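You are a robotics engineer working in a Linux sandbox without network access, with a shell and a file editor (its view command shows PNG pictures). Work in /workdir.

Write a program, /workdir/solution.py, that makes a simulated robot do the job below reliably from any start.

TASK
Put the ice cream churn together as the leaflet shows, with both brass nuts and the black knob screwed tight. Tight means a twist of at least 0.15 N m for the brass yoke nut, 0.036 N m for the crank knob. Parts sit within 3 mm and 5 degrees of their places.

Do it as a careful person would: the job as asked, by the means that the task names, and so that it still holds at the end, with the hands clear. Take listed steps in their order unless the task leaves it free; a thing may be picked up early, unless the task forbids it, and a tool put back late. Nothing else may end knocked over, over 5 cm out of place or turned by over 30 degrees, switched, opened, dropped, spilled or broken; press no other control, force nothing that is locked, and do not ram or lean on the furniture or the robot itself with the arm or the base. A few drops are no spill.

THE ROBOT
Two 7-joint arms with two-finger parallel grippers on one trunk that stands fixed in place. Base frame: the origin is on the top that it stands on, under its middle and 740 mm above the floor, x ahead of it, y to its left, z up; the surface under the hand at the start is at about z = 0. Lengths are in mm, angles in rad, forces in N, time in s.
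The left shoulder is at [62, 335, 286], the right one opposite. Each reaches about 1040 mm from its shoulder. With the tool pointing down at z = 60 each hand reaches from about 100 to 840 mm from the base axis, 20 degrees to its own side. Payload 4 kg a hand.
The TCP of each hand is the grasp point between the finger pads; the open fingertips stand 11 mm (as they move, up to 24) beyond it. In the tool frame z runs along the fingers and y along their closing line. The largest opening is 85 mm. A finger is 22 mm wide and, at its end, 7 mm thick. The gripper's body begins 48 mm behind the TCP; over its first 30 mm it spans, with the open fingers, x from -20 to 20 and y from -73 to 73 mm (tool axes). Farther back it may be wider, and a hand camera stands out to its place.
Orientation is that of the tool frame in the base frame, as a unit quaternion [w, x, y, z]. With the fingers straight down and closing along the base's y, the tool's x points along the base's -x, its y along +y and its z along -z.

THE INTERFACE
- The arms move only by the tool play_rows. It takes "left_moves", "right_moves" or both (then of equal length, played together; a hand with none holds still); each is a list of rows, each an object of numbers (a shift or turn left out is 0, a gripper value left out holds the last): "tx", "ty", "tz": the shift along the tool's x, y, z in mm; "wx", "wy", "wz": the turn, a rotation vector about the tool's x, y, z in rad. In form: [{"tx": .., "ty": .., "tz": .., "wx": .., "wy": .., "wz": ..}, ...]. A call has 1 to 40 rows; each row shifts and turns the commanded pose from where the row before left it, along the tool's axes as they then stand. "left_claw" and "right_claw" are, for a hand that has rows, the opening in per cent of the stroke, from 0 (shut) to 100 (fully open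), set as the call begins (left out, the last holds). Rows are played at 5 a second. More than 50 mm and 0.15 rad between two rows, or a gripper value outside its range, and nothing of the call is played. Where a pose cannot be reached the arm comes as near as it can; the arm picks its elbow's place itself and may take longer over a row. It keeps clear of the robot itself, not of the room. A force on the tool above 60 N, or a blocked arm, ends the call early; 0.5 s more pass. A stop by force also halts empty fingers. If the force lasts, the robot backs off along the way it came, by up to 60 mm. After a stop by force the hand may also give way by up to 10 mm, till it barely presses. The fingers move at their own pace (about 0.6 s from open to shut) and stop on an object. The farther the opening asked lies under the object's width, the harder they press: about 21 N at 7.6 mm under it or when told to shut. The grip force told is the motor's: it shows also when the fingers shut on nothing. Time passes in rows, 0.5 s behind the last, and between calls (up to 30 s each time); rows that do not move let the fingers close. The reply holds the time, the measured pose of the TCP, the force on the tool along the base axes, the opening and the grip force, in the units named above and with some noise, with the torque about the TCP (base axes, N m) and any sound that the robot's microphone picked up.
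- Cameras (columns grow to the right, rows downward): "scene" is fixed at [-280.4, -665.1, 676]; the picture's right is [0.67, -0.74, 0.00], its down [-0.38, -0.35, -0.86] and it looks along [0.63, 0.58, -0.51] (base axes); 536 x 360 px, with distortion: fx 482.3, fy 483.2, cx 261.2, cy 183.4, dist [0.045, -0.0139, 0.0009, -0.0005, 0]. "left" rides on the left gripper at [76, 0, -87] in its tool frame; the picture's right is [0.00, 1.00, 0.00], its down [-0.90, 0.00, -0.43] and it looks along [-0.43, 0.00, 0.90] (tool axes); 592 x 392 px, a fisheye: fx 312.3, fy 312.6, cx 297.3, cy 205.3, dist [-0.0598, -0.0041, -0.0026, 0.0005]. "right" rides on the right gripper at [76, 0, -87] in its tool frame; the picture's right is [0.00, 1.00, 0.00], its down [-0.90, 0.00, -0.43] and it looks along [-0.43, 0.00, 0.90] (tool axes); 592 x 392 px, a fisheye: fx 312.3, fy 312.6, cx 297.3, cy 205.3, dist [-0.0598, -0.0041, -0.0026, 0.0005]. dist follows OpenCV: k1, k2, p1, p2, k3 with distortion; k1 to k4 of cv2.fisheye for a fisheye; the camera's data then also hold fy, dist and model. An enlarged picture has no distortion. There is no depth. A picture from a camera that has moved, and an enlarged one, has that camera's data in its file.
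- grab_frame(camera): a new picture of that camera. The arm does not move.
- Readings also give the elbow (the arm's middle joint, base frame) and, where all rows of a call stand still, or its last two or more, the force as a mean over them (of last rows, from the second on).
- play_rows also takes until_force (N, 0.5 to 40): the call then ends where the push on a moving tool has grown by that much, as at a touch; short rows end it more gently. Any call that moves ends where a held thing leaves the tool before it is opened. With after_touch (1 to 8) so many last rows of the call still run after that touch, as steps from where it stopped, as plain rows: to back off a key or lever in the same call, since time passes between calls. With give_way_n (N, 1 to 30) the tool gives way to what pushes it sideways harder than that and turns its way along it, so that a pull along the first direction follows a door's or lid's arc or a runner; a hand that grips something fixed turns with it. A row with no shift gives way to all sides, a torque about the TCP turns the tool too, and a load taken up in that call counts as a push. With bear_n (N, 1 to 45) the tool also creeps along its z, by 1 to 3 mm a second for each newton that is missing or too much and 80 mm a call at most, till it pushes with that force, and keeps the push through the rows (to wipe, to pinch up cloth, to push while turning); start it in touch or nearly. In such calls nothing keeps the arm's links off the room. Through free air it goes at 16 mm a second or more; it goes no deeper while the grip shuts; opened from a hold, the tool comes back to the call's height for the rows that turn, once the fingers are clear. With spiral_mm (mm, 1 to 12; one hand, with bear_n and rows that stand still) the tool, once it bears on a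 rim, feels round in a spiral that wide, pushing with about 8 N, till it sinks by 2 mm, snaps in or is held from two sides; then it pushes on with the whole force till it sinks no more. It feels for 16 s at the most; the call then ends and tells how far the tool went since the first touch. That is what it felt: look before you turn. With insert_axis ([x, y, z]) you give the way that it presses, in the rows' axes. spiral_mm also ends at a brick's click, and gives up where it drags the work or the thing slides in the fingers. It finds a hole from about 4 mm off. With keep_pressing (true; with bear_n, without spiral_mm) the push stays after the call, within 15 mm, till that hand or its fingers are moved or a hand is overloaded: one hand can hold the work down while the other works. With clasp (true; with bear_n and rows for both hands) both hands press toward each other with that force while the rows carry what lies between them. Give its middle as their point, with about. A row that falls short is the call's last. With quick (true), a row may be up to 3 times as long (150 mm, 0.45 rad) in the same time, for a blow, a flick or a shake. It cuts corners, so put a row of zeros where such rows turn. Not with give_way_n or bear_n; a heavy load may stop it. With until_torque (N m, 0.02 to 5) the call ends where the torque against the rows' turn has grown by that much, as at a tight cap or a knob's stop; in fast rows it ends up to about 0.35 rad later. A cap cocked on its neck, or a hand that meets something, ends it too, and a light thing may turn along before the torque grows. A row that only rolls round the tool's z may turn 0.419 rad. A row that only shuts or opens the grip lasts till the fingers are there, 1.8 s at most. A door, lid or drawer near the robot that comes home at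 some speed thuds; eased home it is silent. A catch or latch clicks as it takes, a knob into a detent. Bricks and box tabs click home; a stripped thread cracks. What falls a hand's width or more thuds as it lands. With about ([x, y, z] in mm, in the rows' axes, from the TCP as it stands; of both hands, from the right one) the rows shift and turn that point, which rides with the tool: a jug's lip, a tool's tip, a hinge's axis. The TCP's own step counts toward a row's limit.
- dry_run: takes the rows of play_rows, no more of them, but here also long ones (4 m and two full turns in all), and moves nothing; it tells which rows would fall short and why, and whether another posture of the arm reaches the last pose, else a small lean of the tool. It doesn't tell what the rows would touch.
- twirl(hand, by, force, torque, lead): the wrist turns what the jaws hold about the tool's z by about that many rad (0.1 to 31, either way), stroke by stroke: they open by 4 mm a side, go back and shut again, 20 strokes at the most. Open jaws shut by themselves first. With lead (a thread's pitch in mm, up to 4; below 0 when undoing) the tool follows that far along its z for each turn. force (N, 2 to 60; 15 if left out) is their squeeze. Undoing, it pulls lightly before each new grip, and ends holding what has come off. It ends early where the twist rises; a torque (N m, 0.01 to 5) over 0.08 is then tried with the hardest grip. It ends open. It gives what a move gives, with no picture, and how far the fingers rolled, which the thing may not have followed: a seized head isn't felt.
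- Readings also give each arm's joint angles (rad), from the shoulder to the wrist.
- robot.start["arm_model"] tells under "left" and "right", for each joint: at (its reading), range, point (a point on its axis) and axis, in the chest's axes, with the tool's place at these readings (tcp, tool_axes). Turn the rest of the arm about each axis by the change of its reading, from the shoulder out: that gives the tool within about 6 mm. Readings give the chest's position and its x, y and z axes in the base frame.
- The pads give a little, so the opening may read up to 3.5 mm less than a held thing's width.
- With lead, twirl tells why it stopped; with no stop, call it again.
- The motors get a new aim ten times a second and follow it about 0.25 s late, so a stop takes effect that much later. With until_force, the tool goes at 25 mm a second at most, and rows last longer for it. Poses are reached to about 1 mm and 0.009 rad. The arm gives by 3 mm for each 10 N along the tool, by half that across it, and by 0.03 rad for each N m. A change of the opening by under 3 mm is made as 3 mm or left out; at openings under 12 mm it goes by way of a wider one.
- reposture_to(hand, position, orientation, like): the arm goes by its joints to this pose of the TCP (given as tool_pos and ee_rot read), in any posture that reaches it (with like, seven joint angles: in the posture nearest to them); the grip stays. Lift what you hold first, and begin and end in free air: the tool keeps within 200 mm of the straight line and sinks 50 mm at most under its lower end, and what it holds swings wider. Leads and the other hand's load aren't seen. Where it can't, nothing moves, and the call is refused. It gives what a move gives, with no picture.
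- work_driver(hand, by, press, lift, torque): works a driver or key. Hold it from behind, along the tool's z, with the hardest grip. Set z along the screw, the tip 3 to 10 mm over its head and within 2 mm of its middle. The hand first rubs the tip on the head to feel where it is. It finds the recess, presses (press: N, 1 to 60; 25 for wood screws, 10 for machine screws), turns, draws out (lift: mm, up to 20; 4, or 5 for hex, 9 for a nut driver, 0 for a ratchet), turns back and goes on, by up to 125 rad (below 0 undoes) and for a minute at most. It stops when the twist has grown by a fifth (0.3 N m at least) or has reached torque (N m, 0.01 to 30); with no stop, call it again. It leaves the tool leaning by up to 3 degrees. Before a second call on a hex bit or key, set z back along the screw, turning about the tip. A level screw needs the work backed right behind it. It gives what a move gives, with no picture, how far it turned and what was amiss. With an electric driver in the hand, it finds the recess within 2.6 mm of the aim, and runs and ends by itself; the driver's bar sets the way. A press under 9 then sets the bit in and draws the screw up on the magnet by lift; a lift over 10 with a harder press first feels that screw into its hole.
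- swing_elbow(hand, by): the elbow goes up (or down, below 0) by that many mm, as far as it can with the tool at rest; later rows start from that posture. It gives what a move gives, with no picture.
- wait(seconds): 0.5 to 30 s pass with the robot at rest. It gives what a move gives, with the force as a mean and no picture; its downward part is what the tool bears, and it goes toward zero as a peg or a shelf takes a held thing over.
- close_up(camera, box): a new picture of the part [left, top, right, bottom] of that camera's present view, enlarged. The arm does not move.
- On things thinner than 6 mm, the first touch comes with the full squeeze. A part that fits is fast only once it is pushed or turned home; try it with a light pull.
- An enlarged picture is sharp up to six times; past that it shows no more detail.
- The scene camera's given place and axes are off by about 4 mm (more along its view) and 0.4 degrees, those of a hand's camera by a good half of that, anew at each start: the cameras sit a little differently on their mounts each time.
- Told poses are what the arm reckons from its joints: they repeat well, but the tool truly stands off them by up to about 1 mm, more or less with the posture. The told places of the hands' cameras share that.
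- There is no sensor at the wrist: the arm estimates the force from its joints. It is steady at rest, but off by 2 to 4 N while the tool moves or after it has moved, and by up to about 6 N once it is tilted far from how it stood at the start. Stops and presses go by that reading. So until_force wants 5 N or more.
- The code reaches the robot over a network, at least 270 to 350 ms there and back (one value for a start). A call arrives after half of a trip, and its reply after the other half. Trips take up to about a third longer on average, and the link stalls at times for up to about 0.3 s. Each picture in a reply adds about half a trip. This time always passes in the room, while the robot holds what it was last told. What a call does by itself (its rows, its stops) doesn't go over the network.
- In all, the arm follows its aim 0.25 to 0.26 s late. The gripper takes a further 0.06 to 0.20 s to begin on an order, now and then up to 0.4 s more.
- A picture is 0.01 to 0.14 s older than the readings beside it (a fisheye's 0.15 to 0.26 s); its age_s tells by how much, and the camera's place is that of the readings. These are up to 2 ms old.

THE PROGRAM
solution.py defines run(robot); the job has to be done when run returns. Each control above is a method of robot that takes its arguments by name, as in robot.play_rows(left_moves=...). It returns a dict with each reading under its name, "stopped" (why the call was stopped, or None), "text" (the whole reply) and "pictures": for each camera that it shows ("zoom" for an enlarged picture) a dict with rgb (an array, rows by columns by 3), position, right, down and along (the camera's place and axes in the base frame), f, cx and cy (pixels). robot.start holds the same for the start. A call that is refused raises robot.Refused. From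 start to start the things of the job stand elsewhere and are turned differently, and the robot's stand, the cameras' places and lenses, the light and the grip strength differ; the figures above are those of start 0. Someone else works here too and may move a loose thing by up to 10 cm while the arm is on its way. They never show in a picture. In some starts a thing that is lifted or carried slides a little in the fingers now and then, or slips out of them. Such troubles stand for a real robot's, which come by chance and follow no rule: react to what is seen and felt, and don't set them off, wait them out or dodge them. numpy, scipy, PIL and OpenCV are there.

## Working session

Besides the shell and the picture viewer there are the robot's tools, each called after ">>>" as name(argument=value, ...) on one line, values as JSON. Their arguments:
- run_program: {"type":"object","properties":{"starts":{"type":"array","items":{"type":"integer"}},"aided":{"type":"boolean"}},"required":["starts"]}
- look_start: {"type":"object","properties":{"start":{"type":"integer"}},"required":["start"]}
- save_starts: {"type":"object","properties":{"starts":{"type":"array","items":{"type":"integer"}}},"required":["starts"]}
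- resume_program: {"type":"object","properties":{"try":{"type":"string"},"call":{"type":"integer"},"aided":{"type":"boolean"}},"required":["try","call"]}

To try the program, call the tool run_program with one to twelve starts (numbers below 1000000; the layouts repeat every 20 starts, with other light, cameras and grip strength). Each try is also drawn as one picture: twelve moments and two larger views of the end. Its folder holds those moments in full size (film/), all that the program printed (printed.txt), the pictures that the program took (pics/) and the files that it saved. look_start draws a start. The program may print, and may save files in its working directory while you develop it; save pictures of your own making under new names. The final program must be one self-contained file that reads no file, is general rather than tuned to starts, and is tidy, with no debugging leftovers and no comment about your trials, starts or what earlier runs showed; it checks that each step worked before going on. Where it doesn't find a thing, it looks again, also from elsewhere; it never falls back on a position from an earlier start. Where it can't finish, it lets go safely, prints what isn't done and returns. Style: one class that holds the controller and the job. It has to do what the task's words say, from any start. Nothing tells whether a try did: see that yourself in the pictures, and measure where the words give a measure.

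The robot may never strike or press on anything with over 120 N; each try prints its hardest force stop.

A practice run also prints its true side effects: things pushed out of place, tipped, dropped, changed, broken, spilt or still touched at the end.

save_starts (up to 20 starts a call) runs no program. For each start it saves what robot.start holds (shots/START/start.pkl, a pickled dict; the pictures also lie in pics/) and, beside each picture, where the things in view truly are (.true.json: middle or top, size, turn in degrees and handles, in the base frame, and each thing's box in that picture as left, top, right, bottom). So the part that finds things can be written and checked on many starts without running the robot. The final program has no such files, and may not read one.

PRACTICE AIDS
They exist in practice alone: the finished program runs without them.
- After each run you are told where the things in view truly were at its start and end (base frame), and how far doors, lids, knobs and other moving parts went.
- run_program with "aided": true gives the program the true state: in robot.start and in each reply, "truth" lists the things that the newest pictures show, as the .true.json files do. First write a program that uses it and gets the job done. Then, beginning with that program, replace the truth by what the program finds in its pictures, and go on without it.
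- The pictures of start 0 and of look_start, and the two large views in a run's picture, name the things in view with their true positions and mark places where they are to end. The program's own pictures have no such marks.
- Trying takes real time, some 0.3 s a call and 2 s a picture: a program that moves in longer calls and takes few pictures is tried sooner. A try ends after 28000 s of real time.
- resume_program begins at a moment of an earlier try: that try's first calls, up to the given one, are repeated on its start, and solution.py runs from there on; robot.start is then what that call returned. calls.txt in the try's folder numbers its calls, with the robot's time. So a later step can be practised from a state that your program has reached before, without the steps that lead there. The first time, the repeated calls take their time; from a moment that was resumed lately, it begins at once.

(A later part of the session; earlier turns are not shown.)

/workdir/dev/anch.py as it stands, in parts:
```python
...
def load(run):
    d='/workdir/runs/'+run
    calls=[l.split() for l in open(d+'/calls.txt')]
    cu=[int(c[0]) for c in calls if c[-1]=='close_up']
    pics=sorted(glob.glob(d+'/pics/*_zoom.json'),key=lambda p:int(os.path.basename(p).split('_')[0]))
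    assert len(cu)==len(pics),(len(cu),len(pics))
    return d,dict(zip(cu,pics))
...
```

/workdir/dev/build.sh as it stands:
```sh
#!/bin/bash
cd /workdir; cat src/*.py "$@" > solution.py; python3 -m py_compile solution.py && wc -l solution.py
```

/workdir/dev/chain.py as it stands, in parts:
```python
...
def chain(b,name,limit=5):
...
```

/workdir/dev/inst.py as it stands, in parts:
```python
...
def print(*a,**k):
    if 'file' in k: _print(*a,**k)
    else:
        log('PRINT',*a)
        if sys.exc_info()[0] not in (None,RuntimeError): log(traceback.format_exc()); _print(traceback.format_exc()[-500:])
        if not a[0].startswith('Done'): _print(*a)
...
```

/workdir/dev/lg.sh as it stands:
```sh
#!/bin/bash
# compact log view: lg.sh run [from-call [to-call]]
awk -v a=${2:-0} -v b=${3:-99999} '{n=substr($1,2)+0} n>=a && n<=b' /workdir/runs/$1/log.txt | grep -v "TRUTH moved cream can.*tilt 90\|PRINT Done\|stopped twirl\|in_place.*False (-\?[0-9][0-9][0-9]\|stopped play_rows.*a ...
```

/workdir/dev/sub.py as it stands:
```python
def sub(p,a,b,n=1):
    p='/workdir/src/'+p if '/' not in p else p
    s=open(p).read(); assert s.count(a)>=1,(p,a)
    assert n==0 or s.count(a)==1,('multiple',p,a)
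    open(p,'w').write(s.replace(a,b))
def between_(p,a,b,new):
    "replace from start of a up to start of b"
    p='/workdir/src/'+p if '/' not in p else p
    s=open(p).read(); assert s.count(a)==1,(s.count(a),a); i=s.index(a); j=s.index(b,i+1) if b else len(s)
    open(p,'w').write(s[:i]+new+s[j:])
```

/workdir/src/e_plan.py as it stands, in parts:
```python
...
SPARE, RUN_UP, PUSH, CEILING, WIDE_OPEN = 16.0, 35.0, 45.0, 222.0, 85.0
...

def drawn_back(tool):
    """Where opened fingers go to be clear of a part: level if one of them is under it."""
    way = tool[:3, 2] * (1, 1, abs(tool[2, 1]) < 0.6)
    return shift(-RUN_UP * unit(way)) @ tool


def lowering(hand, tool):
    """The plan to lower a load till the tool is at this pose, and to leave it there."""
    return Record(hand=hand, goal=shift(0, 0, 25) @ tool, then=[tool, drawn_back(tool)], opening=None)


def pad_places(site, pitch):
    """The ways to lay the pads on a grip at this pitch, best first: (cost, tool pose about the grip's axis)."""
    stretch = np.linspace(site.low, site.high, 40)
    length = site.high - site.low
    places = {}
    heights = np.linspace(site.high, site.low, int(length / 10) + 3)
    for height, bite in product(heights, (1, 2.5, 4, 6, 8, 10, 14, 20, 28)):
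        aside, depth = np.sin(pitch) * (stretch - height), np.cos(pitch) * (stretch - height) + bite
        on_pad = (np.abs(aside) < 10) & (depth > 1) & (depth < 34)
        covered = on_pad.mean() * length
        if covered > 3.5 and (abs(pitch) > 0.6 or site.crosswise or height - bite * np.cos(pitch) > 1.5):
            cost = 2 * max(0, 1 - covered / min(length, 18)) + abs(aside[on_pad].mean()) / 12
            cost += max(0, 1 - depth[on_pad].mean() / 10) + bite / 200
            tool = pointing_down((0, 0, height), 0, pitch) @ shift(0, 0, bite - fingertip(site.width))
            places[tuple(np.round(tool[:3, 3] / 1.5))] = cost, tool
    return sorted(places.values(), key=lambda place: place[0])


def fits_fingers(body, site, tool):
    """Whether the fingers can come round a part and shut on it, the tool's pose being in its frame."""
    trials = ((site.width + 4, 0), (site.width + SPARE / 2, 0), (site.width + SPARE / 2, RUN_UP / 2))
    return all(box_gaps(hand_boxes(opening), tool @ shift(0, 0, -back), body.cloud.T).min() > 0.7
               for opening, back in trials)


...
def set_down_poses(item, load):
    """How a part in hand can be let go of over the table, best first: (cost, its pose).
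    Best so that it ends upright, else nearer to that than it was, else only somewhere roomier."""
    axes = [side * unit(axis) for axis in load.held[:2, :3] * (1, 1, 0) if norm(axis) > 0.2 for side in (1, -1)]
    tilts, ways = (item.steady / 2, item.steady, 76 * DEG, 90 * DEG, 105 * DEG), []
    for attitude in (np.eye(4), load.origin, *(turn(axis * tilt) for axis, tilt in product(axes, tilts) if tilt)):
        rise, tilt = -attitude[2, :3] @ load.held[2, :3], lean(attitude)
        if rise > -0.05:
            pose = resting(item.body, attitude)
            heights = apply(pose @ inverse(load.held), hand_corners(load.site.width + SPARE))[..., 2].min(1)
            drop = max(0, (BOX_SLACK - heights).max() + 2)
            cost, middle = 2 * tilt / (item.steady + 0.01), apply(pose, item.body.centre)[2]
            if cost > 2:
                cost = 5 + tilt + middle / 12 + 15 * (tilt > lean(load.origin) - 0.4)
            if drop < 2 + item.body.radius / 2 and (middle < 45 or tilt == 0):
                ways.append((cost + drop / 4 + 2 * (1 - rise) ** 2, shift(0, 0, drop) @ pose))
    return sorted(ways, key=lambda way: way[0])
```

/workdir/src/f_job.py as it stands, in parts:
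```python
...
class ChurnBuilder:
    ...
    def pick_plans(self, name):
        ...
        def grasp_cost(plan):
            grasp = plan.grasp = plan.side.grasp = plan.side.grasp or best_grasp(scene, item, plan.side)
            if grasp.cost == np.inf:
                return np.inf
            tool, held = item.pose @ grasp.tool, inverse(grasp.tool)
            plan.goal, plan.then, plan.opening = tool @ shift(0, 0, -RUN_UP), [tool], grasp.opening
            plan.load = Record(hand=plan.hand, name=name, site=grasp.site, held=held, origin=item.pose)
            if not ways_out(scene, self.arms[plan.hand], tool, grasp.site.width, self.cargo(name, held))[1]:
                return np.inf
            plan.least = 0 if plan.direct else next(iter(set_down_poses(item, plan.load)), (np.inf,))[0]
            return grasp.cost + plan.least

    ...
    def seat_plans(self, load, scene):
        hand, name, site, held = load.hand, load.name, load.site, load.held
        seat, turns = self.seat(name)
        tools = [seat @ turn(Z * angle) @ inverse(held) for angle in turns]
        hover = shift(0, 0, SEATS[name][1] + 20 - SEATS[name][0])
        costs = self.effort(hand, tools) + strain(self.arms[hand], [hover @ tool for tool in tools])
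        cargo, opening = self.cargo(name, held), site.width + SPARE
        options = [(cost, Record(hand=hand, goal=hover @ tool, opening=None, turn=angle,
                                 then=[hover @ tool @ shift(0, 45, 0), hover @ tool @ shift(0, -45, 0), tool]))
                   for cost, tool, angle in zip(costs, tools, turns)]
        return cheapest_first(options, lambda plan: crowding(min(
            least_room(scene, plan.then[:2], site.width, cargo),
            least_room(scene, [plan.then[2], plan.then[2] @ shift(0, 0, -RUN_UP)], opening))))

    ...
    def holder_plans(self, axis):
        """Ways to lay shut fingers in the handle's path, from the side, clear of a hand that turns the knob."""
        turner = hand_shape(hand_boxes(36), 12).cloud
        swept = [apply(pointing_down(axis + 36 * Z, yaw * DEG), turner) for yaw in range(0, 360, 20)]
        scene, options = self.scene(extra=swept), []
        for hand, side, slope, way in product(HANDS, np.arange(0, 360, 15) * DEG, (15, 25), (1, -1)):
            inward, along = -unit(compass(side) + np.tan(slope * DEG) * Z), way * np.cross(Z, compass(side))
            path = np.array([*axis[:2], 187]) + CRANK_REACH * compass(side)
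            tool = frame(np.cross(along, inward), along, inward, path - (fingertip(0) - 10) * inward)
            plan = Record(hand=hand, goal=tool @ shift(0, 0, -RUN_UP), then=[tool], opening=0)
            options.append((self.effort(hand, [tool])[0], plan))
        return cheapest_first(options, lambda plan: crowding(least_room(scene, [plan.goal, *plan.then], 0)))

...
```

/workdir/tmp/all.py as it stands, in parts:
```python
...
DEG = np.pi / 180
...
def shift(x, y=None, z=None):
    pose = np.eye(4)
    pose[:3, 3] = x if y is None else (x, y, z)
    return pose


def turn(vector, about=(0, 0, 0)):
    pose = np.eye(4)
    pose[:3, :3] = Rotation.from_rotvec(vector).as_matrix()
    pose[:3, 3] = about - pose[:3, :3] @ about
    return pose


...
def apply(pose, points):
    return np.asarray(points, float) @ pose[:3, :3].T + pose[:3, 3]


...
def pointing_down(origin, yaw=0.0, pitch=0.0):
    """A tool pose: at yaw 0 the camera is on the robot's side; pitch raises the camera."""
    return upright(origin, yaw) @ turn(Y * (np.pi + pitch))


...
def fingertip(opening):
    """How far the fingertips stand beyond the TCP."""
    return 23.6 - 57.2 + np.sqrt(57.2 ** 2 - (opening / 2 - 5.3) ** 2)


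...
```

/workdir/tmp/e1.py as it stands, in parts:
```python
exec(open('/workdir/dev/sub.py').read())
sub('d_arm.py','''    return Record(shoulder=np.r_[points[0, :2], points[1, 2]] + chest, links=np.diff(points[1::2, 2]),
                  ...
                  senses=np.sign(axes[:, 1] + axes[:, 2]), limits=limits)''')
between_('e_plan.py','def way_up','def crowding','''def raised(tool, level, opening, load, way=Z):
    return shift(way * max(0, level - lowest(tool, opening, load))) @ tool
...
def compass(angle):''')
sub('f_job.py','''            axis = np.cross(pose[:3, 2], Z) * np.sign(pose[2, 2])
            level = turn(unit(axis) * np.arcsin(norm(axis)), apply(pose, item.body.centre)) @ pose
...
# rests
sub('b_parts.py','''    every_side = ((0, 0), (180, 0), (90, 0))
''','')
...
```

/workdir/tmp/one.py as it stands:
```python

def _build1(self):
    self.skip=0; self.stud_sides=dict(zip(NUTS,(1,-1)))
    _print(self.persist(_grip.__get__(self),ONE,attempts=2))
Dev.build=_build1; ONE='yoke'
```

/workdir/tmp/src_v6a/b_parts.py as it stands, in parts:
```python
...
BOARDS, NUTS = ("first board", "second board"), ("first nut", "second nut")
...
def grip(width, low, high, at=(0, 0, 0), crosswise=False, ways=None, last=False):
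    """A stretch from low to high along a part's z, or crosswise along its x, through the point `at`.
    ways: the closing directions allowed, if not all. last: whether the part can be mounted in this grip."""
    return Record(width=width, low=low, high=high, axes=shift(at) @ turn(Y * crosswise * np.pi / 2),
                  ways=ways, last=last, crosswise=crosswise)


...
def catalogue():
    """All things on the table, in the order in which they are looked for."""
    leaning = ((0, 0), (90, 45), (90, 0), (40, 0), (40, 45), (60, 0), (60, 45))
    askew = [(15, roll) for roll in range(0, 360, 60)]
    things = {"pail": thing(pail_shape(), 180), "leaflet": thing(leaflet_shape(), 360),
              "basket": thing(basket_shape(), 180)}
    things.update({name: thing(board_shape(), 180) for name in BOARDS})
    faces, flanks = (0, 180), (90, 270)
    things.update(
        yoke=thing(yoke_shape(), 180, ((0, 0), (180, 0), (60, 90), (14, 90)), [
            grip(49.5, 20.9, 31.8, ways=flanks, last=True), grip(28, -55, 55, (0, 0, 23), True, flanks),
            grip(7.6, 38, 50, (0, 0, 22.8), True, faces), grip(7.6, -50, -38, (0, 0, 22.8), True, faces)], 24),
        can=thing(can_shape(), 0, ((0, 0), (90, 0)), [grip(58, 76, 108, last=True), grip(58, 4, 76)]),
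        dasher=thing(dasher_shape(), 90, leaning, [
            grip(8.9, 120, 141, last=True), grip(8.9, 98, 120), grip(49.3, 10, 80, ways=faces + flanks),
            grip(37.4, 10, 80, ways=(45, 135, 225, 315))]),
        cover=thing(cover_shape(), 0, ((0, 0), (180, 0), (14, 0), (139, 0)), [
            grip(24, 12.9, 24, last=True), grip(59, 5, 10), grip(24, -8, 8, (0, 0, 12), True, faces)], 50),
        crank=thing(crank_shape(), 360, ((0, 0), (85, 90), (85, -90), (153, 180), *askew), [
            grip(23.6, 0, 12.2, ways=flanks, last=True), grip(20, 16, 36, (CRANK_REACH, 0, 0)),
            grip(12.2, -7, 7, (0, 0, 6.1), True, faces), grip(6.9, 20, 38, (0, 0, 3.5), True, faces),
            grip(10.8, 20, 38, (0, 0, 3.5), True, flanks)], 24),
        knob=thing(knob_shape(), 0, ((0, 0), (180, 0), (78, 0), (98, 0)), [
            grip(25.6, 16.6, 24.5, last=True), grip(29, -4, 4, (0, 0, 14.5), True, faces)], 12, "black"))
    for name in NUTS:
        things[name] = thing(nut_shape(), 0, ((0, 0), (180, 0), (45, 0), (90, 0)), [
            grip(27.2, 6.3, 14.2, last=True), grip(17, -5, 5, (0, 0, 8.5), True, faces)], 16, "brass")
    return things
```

```bash
cd /workdir && cat > tmp/ed.py <<'EOF'
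exec(open('/workdir/dev/sub.py').read())
sub('b_parts.py','''            grip(7.6, 38, 50, (0, 0, 22.8), True, faces), grip(7.6, -50, -38, (0, 0, 22.8), True, faces)], 24),
''','''            grip(50.5, 27.5, 32, ways=faces)], 24),
''')
between_('e_plan.py','def drawn_back(tool):','def lowering(','''def drawn_back(tool):
    return tool @ shift(0, 0, -RUN_UP)


''')
between_('e_plan.py','def pad_places(site, pitch):','def fits_fingers(','''def pad_places(site, pitch):
    """The ways to lay the pads on a grip at this pitch, best first: (cost, tool pose about the grip's axis)."""
    stretch = np.linspace(site.low, site.high, 40)
    length = site.high - site.low
    places = {}
    heights = np.linspace(site.high, site.low, int(length / 10) + 3)
    for height, bite, edge in product(heights, (1, 2.5, 4, 6, 8, 10, 14, 20, 28), (0, 8, -8) if length < 5 else (0,)):
        aside, depth = np.sin(pitch) * (stretch - height) - edge, np.cos(pitch) * (stretch - height) + bite
        on_pad = (np.abs(aside) < 10) & (depth > 1) & (depth < 34)
        covered = on_pad.mean() * length
        if covered > min(3.5, length / 2) and (abs(pitch) > 0.6 or site.crosswise
                                               or height - bite * np.cos(pitch) > 1.5):
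            cost = 2 * max(0, 1 - covered / min(length, 18)) + abs(aside[on_pad].mean()) / 12
            cost += max(0, 1 - depth[on_pad].mean() / 10) + bite / 200
            tool = pointing_down((0, 0, height), 0, pitch) @ shift(edge, 0, bite - fingertip(site.width))
            places[tuple(np.round(tool[:3, 3] / 1.5))] = cost, tool
    return sorted(places.values(), key=lambda place: place[0])


''')
sub('e_plan.py','''        if rise > -0.05:
''','''        if rise > -0.05 and abs(attitude[2, :3] @ load.held[1, :3]) < 0.7:    # no finger may lie under it
''')
sub('f_job.py','plan.goal, plan.then, plan.opening = tool @ shift(0, 0, -RUN_UP), [tool], grasp.opening','plan.goal, plan.then, plan.opening = drawn_back(tool), [tool], grasp.opening')
sub('f_job.py','[plan.then[2], plan.then[2] @ shift(0, 0, -RUN_UP)]','[plan.then[2], drawn_back(plan.then[2])]')
sub('f_job.py','goal=tool @ shift(0, 0, -RUN_UP), then=[tool], opening=0)','goal=drawn_back(tool), then=[tool], opening=0)')
EOF
python3 tmp/ed.py; cat > tmp/t.py <<'EOF'
exec(open('/workdir/dev/chain.py').read().split("if __name__=='__main__'")[0])
y=catalogue()['yoke']; site=y.grips[2]
for pitch in (0,15,30,45,-30):
    print(pitch)
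    for c,t in pad_places(site,pitch*DEG):
        spin=site.axes@turn(Z*(0-np.pi/2)); tool=spin@t
        if fits_fingers(y.body,site,tool):
            P=apply(tool,[(x,25,fingertip(50.5)) for x in (-11,11)])
            print('  ',round(c,2),P[:,1:].round(1).tolist())
EOF
python3 tmp/t.py
```

```text
0
   1.07 [[-11.0, 27.2], [11.0, 27.2]]
   1.74 [[-3.0, 27.2], [19.0, 27.2]]
   1.74 [[-19.0, 27.2], [3.0, 27.2]]
15
   2.11 [[-1.9, 27.4], [19.4, 33.1]]
30
   1.64 [[-1.3, 26.1], [17.7, 37.1]]
45
   2.03 [[2.1, 25.6], [17.7, 41.2]]
   2.22 [[0.7, 27.1], [16.3, 42.6]]
-30
   1.64 [[-17.7, 37.1], [1.3, 26.1]]
```

```bash
cd /workdir && sed -i 's/attempts=2/attempts=1/' tmp/one.py && dev/build.sh dev/inst.py dev/stress.py tmp/one.py; SHOW=0 timeout 500 python3 dev/chain.py yoke 12
```

```text
2221 solution.py
2 16 None [402,-320 t180] 33.1r w28 p-90 el90 >t180 d0 el90 [500,-298 t180] 33.3r w28 p-90 el90 >t180 d0 el90 [500,-418 t180] 33.4r w28 p-90 el90 >t180 d0 el90 [500,-298 t180] 33.3r w28 p-90 el90 >t180 d0 el90 [500,-418 t180] 33.4r w28 p-90 el90 >t180 d0 el90 LOOP 5s
3 0 None [507,-393 t180] 33.7r w28 p90 el90 >t180 d0 el90 [420,-481 t180] 33.6r w28 p90 el90 >t180 d0 el90 [500,-401 t180] 33.6r w28 p90 el90 >t180 d0 el90 [420,-481 t180] 33.6r w28 p90 el90 >t180 d0 el90 [500,-401 t180] 33.6r w28 p90 el90 >t180 d0 el90 LOOP 5s
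4 16 None [461,-264 t180] 33.3r w28 p-90 el90 >t180 d0 el90 [460,-378 t180] 33.4r w28 p90 el90 >t180 d0 el90 [540,-298 t180] 33.2r w28 p90 el90 >t180 d0 el90 [420,-338 t180] 33.4r w28 p90 el90 >t180 d0 el90 [540,-338 t180] 33.1r w28 p90 el90 >t180 d0 el90 LOOP 6s
5 6 None [512,-414 t180] 33.4r w28 p-90 el90 >t180 d0 el90 [540,-295 t180] 33.1r w28 p-90 el90 >t180 d0 el90 [460,-375 t180] 33.3r w28 p-90 el90 >t180 d0 el90 [540,-295 t180] 33.1r w28 p-90 el90 >t180 d0 el90 [460,-375 t180] 33.3r w28 p-90 el90 >t180 d0 el90 LOOP 5s
6 17 None [450,-267 t180] 33.4r w28 p-90 el90 >t180 d0 el90 [540,-345 t180] 33.3r w28 p90 el90 >t180 d0 el90 [420,-305 t180] 33.3r w28 p90 el90 >t180 d0 el90 [540,-305 t180] 33.3r w28 p90 el90 >t180 d0 el90 [420,-305 t180] 33.3r w28 p90 el90 >t180 d0 el90 LOOP 5s
7 12 1 [256,-369 t60] 10.9r w50 p-30 el60 >t0 d-0 el60 [420,-314 t0] 1.2r w50 p0 el90 1s
8 16 None [460,-411 t180] 33.3r w28 p90 el90 >t180 d0 el90 [500,-298 t180] 33.4r w28 p90 el90 >t180 d0 el90 [420,-378 t180] 33.2r w28 p90 el90 >t180 d0 el90 [500,-298 t180] 33.4r w28 p90 el90 >t180 d0 el90 [420,-378 t180] 33.2r w28 p90 el90 >t180 d0 el90 LOOP 5s
9 17 None [353,-131 t180] 34.1r w28 p90 el90 >t180 d0 el90 [420,-345 t180] 33.4r w28 p90 el90 >t180 d0 el90 [540,-345 t180] 33.2r w28 p90 el90 >t180 d0 el90 [420,-345 t180] 33.4r w28 p90 el90 >t180 d0 el90 [540,-345 t180] 33.2r w28 p90 el90 >t180 d0 el90 LOOP 5s
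10 7 None [515,-361 t180] 33.4r w28 p90 el90 >t180 d0 el90 [420,-428 t180] 33.3r w28 p90 el90 >t180 d0 el90 [500,-308 t180] 33.4r w28 p90 el90 >t180 d0 el90 [420,-388 t180] 33.2r w28 p90 el90 >t180 d0 el90 [500,-308 t180] 33.4r w28 p90 el90 >t180 d0 el90 LOOP 6s
yoke {0: 3, None: 8, 1: 1}
```

>>> resume_program(try="042_start47", call=249, aided=true)

```text
start 47: the program ran to its end; ended at 618 s after 83 calls; force stops 0; side effects: none; picture: runs/044_start47/film.png
truly, at the start (base frame, mm): ice cream pail middle [366.0, 52.0, 72.0], turned -178.0 degrees; cream can middle [409.0, 375.0, 63.0], turned -153.0 degrees; ice cream dasher middle [380.0, 252.0, 92.0], turned 144.0 degrees; can cover middle [232.0, 357.0, 17.0], turned -23.0 degrees; churn yoke middle [401.0, -272.0, 23.0], turned 160.0 degrees; ice cream crank middle [464.0, -150.0, 30.0], turned 168.0 degrees; brass yoke nut middle [268.0, 236.0, 18.0], turned 159.0 degrees; brass yoke nut middle [376.0, -182.0, 18.0], turned -131.0 degrees; crank knob middle [313.0, -91.0, 24.0], turned -7.0 degrees; right churn board middle [355.0, -175.0, 5.0], turned -90.0 degrees; churn leaflet middle [615.0, 60.0, 133.0], turned -90.0 degrees; left churn board middle [357.0, 299.0, 5.0], turned -96.0 degrees
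truly, at the end (base frame, mm): ice cream pail middle [366.0, 52.0, 72.0], turned -178.0 degrees; cream can middle [409.0, 375.0, 63.0], turned -153.0 degrees; ice cream dasher middle [380.0, 252.0, 92.0], turned 144.0 degrees; can cover middle [232.0, 357.0, 17.0], turned -23.0 degrees; churn yoke middle [596.0, -308.0, 18.0], turned 157.0 degrees; ice cream crank middle [479.0, -122.0, 16.0], turned 151.0 degrees; brass yoke nut middle [268.0, 236.0, 18.0], turned 159.0 degrees; brass yoke nut middle [376.0, -182.0, 18.0], turned -131.0 degrees; crank knob middle [313.0, -91.0, 24.0], turned -7.0 degrees; right churn board middle [355.0, -175.0, 5.0], turned -90.0 degrees; small yellow t-shirt middle [483.0, 529.0, 38.0], its own corners (two of the hem, then the upper outer ends) [[483.0, 518.0, 27.0], [497.0, 536.0, 5.0], [424.0, 552.0, 5.0], [565.0, 570.0, 7.0]], the middle of its top edge [490.0, 591.0, 5.0], 18% lying open; ironing basket middle [480.0, 537.0, 23.0], turned 0.0 degrees; churn leaflet middle [615.0, 60.0, 133.0], turned -90.0 degrees
Setback: the yoke is no longer where it was.
False
calls 332 clock 617.2 real 94
```

```bash
cd /workdir && W=190 dev/lg.sh 044_start47 | head -60; ls runs/044_start47
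```

```text
[249 444s] resumed /workdir/runs/042_start47/ck_0249locate_443.80_1549.0.pkl
[249 444s] STEP 1 _grip ('yoke',)
[249 444s] locate yoke
[251 447s]  TRUTH moved churn yoke [428.0, -380.0, 34.0] -> [445.0, -317.0, 18.0] tilt 180
[268 473s]  measure -> yoke (419.7,-359.3,50.8 l180.0 h-180) 0.13 err[-25.3 -42.3  15.3] t180 y160.0
[268 473s]  take_stock yoke
[268 473s]   search yoke (444.2,-317.2,34.6 l179.8 h-20) 0.84 err[-0.7 -0.2 -0.9] t180 y160.0 4s
[268 473s]   TUMBLE yoke (444.2,-317.2,34.6 l179.8 h-20) 0.85 err[-0.7 -0.2 -0.9] t180 y160.0 17s
[286 523s]  measure -> yoke (444.4,-317.6,35.0 l180.0 h-20) 0.53 err[-0.6 -0.6 -0.5] t180 y160.0
[286 523s] pick yoke
[290 538s]  reach right (488.2,-333.2,59.9 l180.0 h-20) pitch 90 direct False open 44 w 28 [-0.5  0.8 -0.7  1.9  0.7  0.8 -1. ]
[295 544s] pick -> False w 28.1 ag 0.60
[295 544s] set_down
[300 559s]  reach right (583.8,-365.7,49.9 l179.9 h-20) [-0.5  0.9 -0.7  1.5  0.7  1.  -0.8]
[302 561s]  look_in_hand -> change 4.5 score 0.62 first 0.58 (539.7,-350.1,62.6 l178.4 h-19) err[-0.8 -0.1  2.1] t180 y161.0 w 28.1
[305 566s]  let_go yoke (539.9,-349.7,37.2 l179.9 h-20) F [0.4, -0.8, -3.4]
[307 569s] locate yoke
[326 596s]  measure -> yoke (539.7,-350.2,35.0 l180.0 h-20) 0.57 err[-1.3 -0.2 -0.5] t180 y160.0
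[326 596s] pick yoke
[330 616s]  TRUTH moved churn yoke [541.0, -350.0, 18.0] -> [596.0, -308.0, 18.0] tilt 180
[330 616s]  reach right (583.6,-365.8,59.9 l180.0 h160) pitch -90 direct False open 44 w 28 [-0.7  1.3 -1.4  1.5  1.2  1.4  2. ]
[332 617s]  !! pick the yoke is no longer where it was
[332 617s]     best agreement 0.14
[332 617s] PRINT Setback: the yoke is no longer where it was.
calls.txt
ck_0307locate_568.70_1698.1.pkl
film
film.png
h0302.pkl
k0268.pkl
log.txt
m0268.pkl
m0286.pkl
m0326.pkl
o0268_myoke.jpg
o0286_myoke.jpg
o0302_hyoke.jpg
o0326_myoke.jpg
o0332_failpick.jpg
pics
printed.txt
solution.py
```

```bash
cd /workdir && cat > tmp/ed.py <<'EOF'
exec(open('/workdir/dev/sub.py').read())
sub('e_plan.py','''        if rise > -0.05 and abs(attitude[2, :3] @ load.held[1, :3]) < 0.7:    # no finger may lie under it
''','''        rides = abs(attitude[2, :3] @ load.held[1, :3]) > 0.7 and tilt < 1    # it would stay on the lower finger
        if rise > -0.05 and not rides:
''')
EOF
python3 tmp/ed.py; sed -i 's/attempts=1/attempts=2/' tmp/one.py && dev/build.sh dev/inst.py dev/stress.py tmp/one.py; SHOW=0 timeout 500 python3 dev/chain.py yoke 12
```

```text
2222 solution.py
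2 16 2 [402,-320 t180] 26.7r w28 p-90 el90 >t105 d32 el15 [420,-353 t60] 9.7r w50 p0 el30 >t0 d0 el90 [420,-338 t0] 1.3r w50 p0 el90 3s
3 0 2 [507,-393 t180] 27.0r w28 p90 el90 >t105 d32 el15 [500,-416 t60] 10.6r w50 p-30 el60 >t0 d-0 el60 [500,-401 t0] 1.1r w50 p0 el90 3s
4 16 2 [461,-264 t180] 27.0r w28 p-90 el90 >t105 d32 el15 [492,-311 t60] 10.8r w50 p-45 el75 >t0 d-0 el45 [500,-338 t0] 1.2r w50 p0 el90 3s
5 6 2 [512,-414 t180] 27.0r w28 p-90 el90 >t105 d32 el15 [492,-388 t60] 10.3r w50 p-30 el60 >t0 d-0 el60 [500,-335 t0] 1.1r w50 p0 el90 3s
6 17 2 [450,-267 t180] 27.0r w28 p90 el90 >t105 d32 el15 [468,-318 t60] 9.8r w50 p0 el30 >t0 d-0 el90 [460,-305 t0] 1.5r w50 p0 el90 3s
7 12 1 [256,-369 t60] 10.9r w50 p-30 el60 >t0 d-0 el60 [420,-314 t0] 1.2r w50 p0 el90 1s
8 16 2 [460,-411 t180] 27.0r w28 p90 el90 >t105 d32 el15 [452,-391 t60] 10.3r w50 p-30 el60 >t0 d-0 el60 [460,-338 t0] 1.2r w50 p0 el90 2s
9 17 2 [353,-131 t180] 27.9r w28 p90 el90 >t105 d32 el15 [300,-320 t60] 10.0r w50 p0 el30 >t0 d0 el90 [420,-345 t0] 1.4r w50 p0 el90 3s
10 7 2 [515,-361 t180] 26.7r w28 p90 el90 >t105 d32 el15 [492,-321 t60] 10.7r w50 p-45 el75 >t0 d-0 el45 [500,-308 t0] 1.1r w50 p0 el90 3s
yoke {0: 3, 2: 8, 1: 1}
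```

>>> resume_program(try="042_start47", call=249, aided=true)

```text
start 47: the program ran to its end; ended at 606 s after 88 calls; force stops 0; side effects: ic frame is still touched; picture: runs/045_start47/film.png
truly, at the start (base frame, mm): ice cream pail middle [366.0, 52.0, 72.0], turned -178.0 degrees; cream can middle [409.0, 375.0, 63.0], turned -153.0 degrees; ice cream dasher middle [380.0, 252.0, 92.0], turned 144.0 degrees; can cover middle [232.0, 357.0, 17.0], turned -23.0 degrees; churn yoke middle [401.0, -272.0, 23.0], turned 160.0 degrees; ice cream crank middle [464.0, -150.0, 30.0], turned 168.0 degrees; brass yoke nut middle [268.0, 236.0, 18.0], turned 159.0 degrees; brass yoke nut middle [376.0, -182.0, 18.0], turned -131.0 degrees; crank knob middle [313.0, -91.0, 24.0], turned -7.0 degrees; right churn board middle [355.0, -175.0, 5.0], turned -90.0 degrees; churn leaflet middle [615.0, 60.0, 133.0], turned -90.0 degrees; left churn board middle [357.0, 299.0, 5.0], turned -96.0 degrees
truly, at the end (base frame, mm): ice cream pail middle [366.0, 52.0, 72.0], turned -178.0 degrees; cream can middle [409.0, 375.0, 63.0], turned -153.0 degrees; ice cream dasher middle [380.0, 252.0, 92.0], turned 144.0 degrees; can cover middle [232.0, 357.0, 17.0], turned -23.0 degrees; churn yoke middle [421.0, -351.0, 18.0], turned 180.0 degrees; ice cream crank middle [479.0, -122.0, 16.0], turned 151.0 degrees; brass yoke nut middle [268.0, 236.0, 18.0], turned 159.0 degrees; brass yoke nut middle [376.0, -182.0, 18.0], turned -131.0 degrees; crank knob middle [313.0, -91.0, 24.0], turned -7.0 degrees; right churn board middle [355.0, -175.0, 5.0], turned -90.0 degrees; small yellow t-shirt middle [483.0, 529.0, 38.0], its own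 corners (two of the hem, then the upper outer ends) [[483.0, 518.0, 27.0], [497.0, 536.0, 5.0], [424.0, 552.0, 5.0], [565.0, 570.0, 7.0]], the middle of its top edge [490.0, 591.0, 5.0], 18% lying open; ironing basket middle [480.0, 537.0, 23.0], turned 0.0 degrees
True
calls 337 clock 606.1 real 73
```

```bash
cd /workdir && W=190 dev/lg.sh 045_start47 | head -60; rm -rf tmp/src_v6b; cp -r src tmp/src_v6b
```

```text
[249 444s] resumed /workdir/runs/042_start47/ck_0249locate_443.80_1549.0.pkl
[249 444s] STEP 1 _grip ('yoke',)
[249 444s] locate yoke
[251 448s]  TRUTH moved churn yoke [428.0, -380.0, 34.0] -> [429.0, -394.0, 21.0] tilt 61
[268 473s]  measure -> yoke (418.7,-360.8,49.2 l180.0 h180) 0.13 err[-10.3  33.2  10.7] t61 y169.0
[268 473s]  take_stock yoke
[268 473s]   search yoke (425.0,-409.5,12.6 l60.9 h169) 0.96 err[-1.  -0.5  0.1] t61 y169.0 4s
[288 509s]  measure -> yoke (424.7,-409.5,12.6 l61.1 h169) 0.69 err[-1.2 -0.5  0. ] t61 y169.0
[288 509s] pick yoke
[292 524s]  reach right (439.0,-338.9,52.4 l118.9 h-101) pitch 0 direct False open 66 w 50.5 [ 0.4  1.1 -0.2  1.6  0.8  1.5 -2.9]
[297 531s] pick -> False w 52.1 ag 0.73
[297 531s] set_down
[302 546s]  reach right (420.0,-350.1,72.3 l180.0 h-90) [-0.2  0.5 -0.2  2.1  0.2  0.5 -1.7]
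[304 548s]  look_in_hand -> change 1.7 score 0.66 first 0.63 (420.0,-349.1,24.4 l1.2 h-180) err[-0.1  0.3 -0.1] t1 y-180.0 w 52.1
[307 554s]  let_go yoke (420.1,-350.1,0.7 l0.2 h180) F [0.4, 0.4, -4.4]
[309 556s] locate yoke
[328 585s]  measure -> yoke (420.1,-350.7,0.1 l0.0 h180) 0.73 err[-0.9  0.3 -0.4] t0 y180.0
[328 585s] pick yoke
[332 599s]  reach right (420.1,-350.7,70.1 l180.0 h-0) pitch 0 direct True open 66 w 49.5 [-0.3  0.5 -0.4  2.1  0.4  0.6 -0.3]
[337 606s] pick -> True w 49.7 ag 0.80
[337 606s] DIRECT after 1
```

```bash
cd /workdir && sed -i 's/grip(50.5, 27.5, 32, ways=faces)/grip(51.5, 27.5, 32, ways=faces)/' src/b_parts.py && cat > tmp/cfg.py <<'EOF'
DROPS=[*NUTS,'knob','crank','crank','dasher']; SEED=1; LIMIT=1900
EOF
dev/build.sh dev/inst.py dev/stress.py tmp/cfg.py
```

```text
2218 solution.py
```

>>> run_program(starts=[50,54,55,48,62,64], aided=true)

```text
start 50: the program ran to its end; ended at 4694 s after 2111 calls; force stops 0; side effects: ic nut1 was dropped, not set down; ic nut0 was dropped, not set down; ic dasher was dropped, not set down; picture: runs/046_start50/film.png
truly, at the start (base frame, mm): ice cream pail middle [234.0, 101.0, 72.0], turned -95.0 degrees; cream can middle [334.0, 424.0, 63.0], turned 0.0 degrees; ice cream dasher middle [385.0, 255.0, 92.0], turned 78.0 degrees; can cover middle [181.0, 405.0, 18.0], turned 81.0 degrees; churn yoke middle [362.0, -205.0, 23.0], turned 1.0 degrees; ice cream crank middle [367.0, -97.0, 30.0], turned -4.0 degrees; brass yoke nut middle [270.0, 249.0, 18.0], turned -103.0 degrees; brass yoke nut middle [281.0, -51.0, 18.0], turned -176.0 degrees; crank knob middle [285.0, -120.0, 24.0], turned 120.0 degrees; churn leaflet middle [561.0, 53.0, 133.0], turned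 -88.0 degrees; right churn board middle [305.0, -125.0, 5.0], turned -90.0 degrees; left churn board middle [305.0, 345.0, 5.0], turned -90.0 degrees; small yellow t-shirt middle [433.0, 580.0, 38.0], its own corners (two of the hem, then the upper outer ends) [[433.0, 568.0, 27.0], [447.0, 586.0, 5.0], [374.0, 602.0, 5.0], [515.0, 620.0, 7.0]], the middle of its top edge [440.0, 641.0, 5.0], 18% lying open; ironing basket middle [430.0, 587.0, 23.0], turned 0.0 degrees
truly, at the end (base frame, mm): ice cream pail middle [234.0, 101.0, 72.0], turned -95.0 degrees; cream can middle [334.0, 424.0, 63.0], turned 0.0 degrees; ice cream dasher middle [500.0, 340.0, 83.0], turned -120.0 degrees; can cover middle [181.0, 405.0, 18.0], turned 81.0 degrees; churn yoke middle [362.0, -205.0, 23.0], turned 1.0 degrees; ice cream crank middle [589.0, -170.0, 12.0], turned 22.0 degrees; brass yoke nut middle [459.0, 421.0, 9.0], turned -131.0 degrees; brass yoke nut middle [179.0, 581.0, 9.0], turned 42.0 degrees; crank knob middle [285.0, -120.0, 24.0], turned 120.0 degrees; small yellow t-shirt middle [433.0, 580.0, 38.0], its own corners (two of the hem, then the upper outer ends) [[433.0, 568.0, 27.0], [447.0, 586.0, 5.0], [374.0, 602.0, 5.0], [515.0, 620.0, 7.0]], the middle of its top edge [440.0, 641.0, 5.0], 18% lying open; ironing basket middle [430.0, 587.0, 23.0], turned 0.0 degrees
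Setback: the crank is not to be found.
Setback: the crank is not to be found.
Setback: the crank is not to be found.
Setback: no hand could get at the crank.
Setback: the crank is not to be found.
Setback: the crank is not to be found.
Setback: the crank is not to be found.
Setback: the crank is not to be found.
['first nut ok', 'second nut ok', 'dasher ok', 'crank ok', 'crank FAIL']
calls 2111 clock 4693.7 real 3940

start 54: the program ran to its end; ended at 1993 s after 1077 calls; force stops 0; side effects: ic nut1 was dropped, not set down; ic dasher was dropped, not set down; ic nut0 was dropped, not set down; picture: runs/046_start54/film.png
truly, at the start (base frame, mm): ice cream pail middle [173.0, 163.0, 72.0], turned -97.0 degrees; cream can middle [355.0, 476.0, 63.0], turned -74.0 degrees; ice cream dasher middle [320.0, 382.0, 92.0], turned 91.0 degrees; can cover middle [240.0, 415.0, 21.0], turned 86.0 degrees; churn yoke middle [340.0, -187.0, 18.0], turned -132.0 degrees; ice cream crank middle [292.0, -39.0, 30.0], turned -1.0 degrees; brass yoke nut middle [178.0, 335.0, 18.0], turned 107.0 degrees; brass yoke nut middle [275.0, 15.0, 18.0], turned -74.0 degrees; crank knob middle [165.0, -39.0, 24.0], turned 101.0 degrees; churn leaflet middle [512.0, 203.0, 133.0], turned -90.0 degrees; small yellow t-shirt middle [383.0, 630.0, 38.0], its own corners (two of the hem, then the upper outer ends) [[383.0, 618.0, 27.0], [397.0, 636.0, 5.0], [324.0, 652.0, 5.0], [465.0, 670.0, 7.0]], the middle of its top edge [390.0, 691.0, 5.0], 18% lying open; ironing basket middle [380.0, 637.0, 23.0], turned 0.0 degrees; left churn board middle [255.0, 395.0, 5.0], turned -90.0 degrees; right churn board middle [253.0, -68.0, 5.0], turned -91.0 degrees
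truly, at the end (base frame, mm): ice cream pail middle [173.0, 163.0, 72.0], turned -97.0 degrees; cream can middle [355.0, 476.0, 63.0], turned -74.0 degrees; ice cream dasher middle [321.0, 172.0, 83.0], turned 88.0 degrees; can cover middle [240.0, 415.0, 21.0], turned 86.0 degrees; churn yoke middle [340.0, -187.0, 18.0], turned -132.0 degrees; ice cream crank middle [300.0, -37.0, 30.0], turned 180.0 degrees; brass yoke nut middle [300.0, 322.0, 18.0], turned 136.0 degrees; brass yoke nut middle [540.0, -157.0, 9.0], turned 130.0 degrees; crank knob middle [179.0, -116.0, 24.0], turned -108.0 degrees; small yellow t-shirt middle [383.0, 630.0, 38.0], its own corners (two of the hem, then the upper outer ends) [[383.0, 618.0, 27.0], [397.0, 636.0, 5.0], [324.0, 652.0, 5.0], [465.0, 670.0, 7.0]], the middle of its top edge [390.0, 691.0, 5.0], 18% lying open; ironing basket middle [380.0, 637.0, 23.0], turned 0.0 degrees
['dasher ok', 'knob ok', 'first nut ok', 'crank ok', 'crank ok', 'second nut ok']
calls 1077 clock 1992.9 real 1492

start 55: the program ran to its end; ended at 2644 s after 1555 calls; force stops 0; side effects: none; picture: runs/046_start55/film.png
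truly, at the start (base frame, mm): ice cream pail middle [357.0, -30.0, 72.0], turned 22.0 degrees; cream can middle [397.0, 280.0, 63.0], turned 12.0 degrees; ice cream dasher middle [407.0, 130.0, 92.0], turned -80.0 degrees; can cover middle [296.0, 208.0, 21.0], turned 88.0 degrees; churn yoke middle [356.0, -338.0, 27.0], turned -5.0 degrees; ice cream crank middle [455.0, -216.0, 30.0], turned 23.0 degrees; brass yoke nut middle [345.0, 118.0, 18.0], turned -13.0 degrees; brass yoke nut middle [321.0, -212.0, 18.0], turned -55.0 degrees; crank knob middle [300.0, -263.0, 24.0], turned -95.0 degrees; right churn board middle [359.0, -278.0, 5.0], turned -95.0 degrees; left churn board middle [355.0, 195.0, 5.0], turned -90.0 degrees; churn leaflet middle [615.0, -40.0, 133.0], turned -90.0 degrees
truly, at the end (base frame, mm): ice cream pail middle [357.0, -30.0, 72.0], turned 22.0 degrees; cream can middle [397.0, 280.0, 63.0], turned 12.0 degrees; ice cream dasher middle [541.0, 250.0, 83.0], turned -150.0 degrees; can cover middle [296.0, 208.0, 21.0], turned 88.0 degrees; churn yoke middle [356.0, -338.0, 27.0], turned -5.0 degrees; ice cream crank middle [455.0, -216.0, 30.0], turned 23.0 degrees; brass yoke nut middle [442.0, 1.0, 14.0], turned 124.0 degrees; brass yoke nut middle [321.0, -212.0, 18.0], turned -55.0 degrees; crank knob middle [300.0, -263.0, 24.0], turned -95.0 degrees; small yellow t-shirt middle [483.0, 430.0, 38.0], its own corners (two of the hem, then the upper outer ends) [[483.0, 418.0, 27.0], [497.0, 436.0, 5.0], [424.0, 452.0, 5.0], [565.0, 470.0, 7.0]], the middle of its top edge [490.0, 491.0, 5.0], 18% lying open; ironing basket middle [480.0, 437.0, 23.0], turned 0.0 degrees
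Setback: the second nut is no longer where it was.
Setback: no hand could get at the second nut.
Setback: no hand could get at the second nut.
Setback: no hand could get at the second nut.
Setback: no hand could get at the second nut.
Setback: no hand could get at the second nut.
Setback: no hand could get at the second nut.
Setback: no hand could get at the second nut.
Setback: no hand could get at the second nut.
['dasher ok', 'second nut FAIL']
calls 1555 clock 2644.2 real 1940

start 48: the program ran to its end; ended at 2590 s after 1412 calls; force stops 0; side effects: ic nut0 was dropped, not set down; ic dasher was dropped, not set down; ic nut1 was dropped, not set down; picture: runs/046_start48/film.png
truly, at the start (base frame, mm): ice cream pail middle [160.0, 55.0, 72.0], turned 84.0 degrees; cream can middle [357.0, 381.0, 63.0], turned 93.0 degrees; ice cream dasher middle [302.0, 220.0, 92.0], turned 9.0 degrees; can cover middle [188.0, 352.0, 21.0], turned -59.0 degrees; churn yoke middle [324.0, -283.0, 23.0], turned 61.0 degrees; ice cream crank middle [299.0, -104.0, 30.0], turned 76.0 degrees; brass yoke nut middle [239.0, 235.0, 18.0], turned 21.0 degrees; brass yoke nut middle [172.0, -112.0, 18.0], turned -113.0 degrees; crank knob middle [216.0, -187.0, 24.0], turned -72.0 degrees; churn leaflet middle [502.0, 97.0, 133.0], turned -90.0 degrees; left churn board middle [255.0, 295.0, 5.0], turned -90.0 degrees; right churn board middle [255.0, -182.0, 5.0], turned -90.0 degrees; small yellow t-shirt middle [383.0, 530.0, 38.0], its own corners (two of the hem, then the upper outer ends) [[383.0, 518.0, 27.0], [397.0, 536.0, 5.0], [324.0, 552.0, 5.0], [465.0, 570.0, 7.0]], the middle of its top edge [390.0, 591.0, 5.0], 18% lying open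; ironing basket middle [380.0, 537.0, 23.0], turned 0.0 degrees
truly, at the end (base frame, mm): ice cream pail middle [160.0, 55.0, 72.0], turned 84.0 degrees; cream can middle [357.0, 381.0, 63.0], turned 93.0 degrees; ice cream dasher middle [539.0, -265.0, 83.0], turned 180.0 degrees; can cover middle [188.0, 352.0, 21.0], turned -59.0 degrees; churn yoke middle [324.0, -283.0, 23.0], turned 61.0 degrees; ice cream crank middle [459.0, -384.0, 21.0], turned 150.0 degrees; brass yoke nut middle [340.0, -105.0, 18.0], turned -122.0 degrees; brass yoke nut middle [300.0, -25.0, 9.0], turned -105.0 degrees; crank knob middle [460.0, -224.0, 15.0], turned -10.0 degrees; small yellow t-shirt middle [383.0, 530.0, 38.0], its own corners (two of the hem, then the upper outer ends) [[383.0, 518.0, 27.0], [397.0, 536.0, 5.0], [324.0, 552.0, 5.0], [465.0, 570.0, 7.0]], the middle of its top edge [390.0, 591.0, 5.0], 18% lying open; ironing basket middle [380.0, 537.0, 23.0], turned 0.0 degrees
Setback: no hand could get at the knob.
Setback: the first nut is no longer where it was.
['crank ok', 'crank ok', 'dasher ok', 'knob ok', 'first nut ok', 'second nut ok']
calls 1412 clock 2590.1 real 1832

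start 62: the program ran to its end; ended at 2787 s after 2416 calls; force stops 0; side effects: none; picture: runs/046_start62/film.png
truly, at the start (base frame, mm): ice cream pail middle [248.0, 109.0, 72.0], turned -30.0 degrees; cream can middle [352.0, 421.0, 63.0], turned -28.0 degrees; ice cream dasher middle [315.0, 295.0, 92.0], turned -90.0 degrees; can cover middle [218.0, 405.0, 21.0], turned -80.0 degrees; churn yoke middle [304.0, -191.0, 27.0], turned 173.0 degrees; ice cream crank middle [316.0, -91.0, 30.0], turned -18.0 degrees; brass yoke nut middle [172.0, 300.0, 18.0], turned -83.0 degrees; brass yoke nut middle [240.0, -102.0, 18.0], turned -4.0 degrees; crank knob middle [163.0, -124.0, 24.0], turned 28.0 degrees; churn leaflet middle [489.0, 96.0, 133.0], turned -90.0 degrees; small yellow t-shirt middle [383.0, 579.0, 38.0], its own corners (two of the hem, then the upper outer ends) [[383.0, 568.0, 27.0], [397.0, 586.0, 5.0], [324.0, 602.0, 5.0], [465.0, 620.0, 7.0]], the middle of its top edge [390.0, 641.0, 5.0], 18% lying open; ironing basket middle [380.0, 587.0, 23.0], turned 0.0 degrees; left churn board middle [255.0, 345.0, 5.0], turned -90.0 degrees; right churn board middle [255.0, -125.0, 5.0], turned -90.0 degrees
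truly, at the end (base frame, mm): ice cream pail middle [248.0, 109.0, 72.0], turned -30.0 degrees; cream can middle [352.0, 421.0, 63.0], turned -28.0 degrees; ice cream dasher middle [315.0, 295.0, 92.0], turned -90.0 degrees; can cover middle [218.0, 405.0, 21.0], turned -80.0 degrees; churn yoke middle [304.0, -191.0, 27.0], turned 173.0 degrees; ice cream crank middle [540.0, -250.0, 21.0], turned 0.0 degrees; brass yoke nut middle [286.0, 206.0, 9.0], turned -77.0 degrees; brass yoke nut middle [263.0, -122.0, 18.0], turned -77.0 degrees; crank knob middle [461.0, 389.0, 15.0], turned -74.0 degrees; small yellow t-shirt middle [383.0, 579.0, 38.0], its own corners (two of the hem, then the upper outer ends) [[383.0, 568.0, 27.0], [397.0, 586.0, 5.0], [324.0, 602.0, 5.0], [465.0, 620.0, 7.0]], the middle of its top edge [390.0, 641.0, 5.0], 18% lying open; ironing basket middle [380.0, 587.0, 23.0], turned 0.0 degrees; left churn board middle [255.0, 345.0, 5.0], turned -90.0 degrees; churn leaflet middle [489.0, 96.0, 133.0], turned -90.0 degrees
Setback: the second nut is no longer where it was.
Setback: no hand could get at the second nut.
Setback: no hand could get at the second nut.
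Setback: no hand could get at the second nut.
Setback: no hand could get at the second nut.
Setback: no hand could get at the second nut.
Setback: no hand could get at the second nut.
Setback: no hand could get at the second nut.
Setback: no hand could get at the second nut.
Setback: the first nut slipped out of the fingers.
Setback: the left hand finds no way aside.
Setback: the left hand finds no way aside.
Setback: the left hand finds no way aside.
Setback: the left hand finds no way aside.
Setback: the left hand finds no way aside.
Setback: the left hand finds no way aside.
Setback: the left hand finds no way aside.
Setback: the left hand finds no way aside.
Setback: the left hand finds no way aside.
Setback: the left hand finds no way aside.
Setback: the left hand finds no way aside.
Setback: the left hand finds no way aside.
Setback: the left hand finds no way aside.
Setback: the left hand finds no way aside.
Setback: the left hand finds no way aside.
Setback: the left hand finds no way aside.
Setback: the left hand finds no way aside.
Setback: the left hand finds no way aside.
Setback: the left hand finds no way aside.
Setback: the left hand finds no way aside.
Setback: the left hand finds no way aside.
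Setback: the left hand finds no way aside.
Setback: the left hand finds no way aside.
Setback: the left hand finds no way aside.
Setback: the left hand finds no way aside.
Setback: the left hand finds no way aside.
Setback: the left hand finds no way aside.
Setback: the left hand finds no way aside.
Setback: the left hand finds no way aside.
Setback: the left hand finds no way aside.
Setback: the left hand finds no way aside.
Setback: the left hand finds no way aside.
['second nut FAIL', 'first nut ok', 'crank ok', 'knob FAIL', 'dasher PRE']
calls 2416 clock 2437.9 real 1908

start 64: the program ran to its end; ended at 2476 s after 1365 calls; force stops 0; side effects: ic nut0 was dropped, not set down; ic nut1 was dropped, not set down; ic dasher was dropped, not set down; picture: runs/046_start64/film.png
truly, at the start (base frame, mm): ice cream pail middle [258.0, 95.0, 72.0], turned 166.0 degrees; cream can middle [386.0, 436.0, 63.0], turned -73.0 degrees; ice cream dasher middle [335.0, 260.0, 92.0], turned 38.0 degrees; can cover middle [245.0, 410.0, 21.0], turned 113.0 degrees; churn yoke middle [329.0, -223.0, 27.0], turned -176.0 degrees; ice cream crank middle [389.0, -56.0, 30.0], turned 0.0 degrees; brass yoke nut middle [224.0, 261.0, 18.0], turned -107.0 degrees; brass yoke nut middle [218.0, -84.0, 18.0], turned -35.0 degrees; crank knob middle [310.0, -53.0, 24.0], turned 107.0 degrees; churn leaflet middle [568.0, 183.0, 133.0], turned -90.0 degrees; left churn board middle [305.0, 345.0, 5.0], turned -90.0 degrees; right churn board middle [305.0, -125.0, 5.0], turned -90.0 degrees; small yellow t-shirt middle [433.0, 579.0, 38.0], its own corners (two of the hem, then the upper outer ends) [[433.0, 568.0, 27.0], [447.0, 586.0, 5.0], [374.0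, 602.0, 5.0], [515.0, 620.0, 7.0]], the middle of its top edge [440.0, 641.0, 5.0], 18% lying open
truly, at the end (base frame, mm): ice cream pail middle [258.0, 95.0, 72.0], turned 166.0 degrees; cream can middle [386.0, 436.0, 63.0], turned -73.0 degrees; ice cream dasher middle [381.0, 175.0, 83.0], turned -30.0 degrees; can cover middle [245.0, 410.0, 21.0], turned 113.0 degrees; churn yoke middle [329.0, -223.0, 27.0], turned -176.0 degrees; ice cream crank middle [541.0, -145.0, 21.0], turned 149.0 degrees; brass yoke nut middle [540.0, -305.0, 9.0], turned -87.0 degrees; brass yoke nut middle [222.0, -106.0, 18.0], turned 165.0 degrees; crank knob middle [331.0, 275.0, 21.0], turned -84.0 degrees; small yellow t-shirt middle [433.0, 579.0, 38.0], its own corners (two of the hem, then the upper outer ends) [[433.0, 568.0, 27.0], [447.0, 586.0, 5.0], [374.0, 602.0, 5.0], [515.0, 620.0, 7.0]], the middle of its top edge [440.0, 641.0, 5.0], 18% lying open; ironing basket middle [430.0, 587.0, 23.0], turned 0.0 degrees
Setback: the knob slipped out of the fingers.
Setback: no hand could get at the crank.
Setback: the crank slipped out of the fingers.
Setback: the first nut is no longer where it was.
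['second nut ok', 'crank ok', 'dasher ok', 'knob ok', 'crank ok', 'first nut ok']
calls 1365 clock 2476.3 real 1801
```

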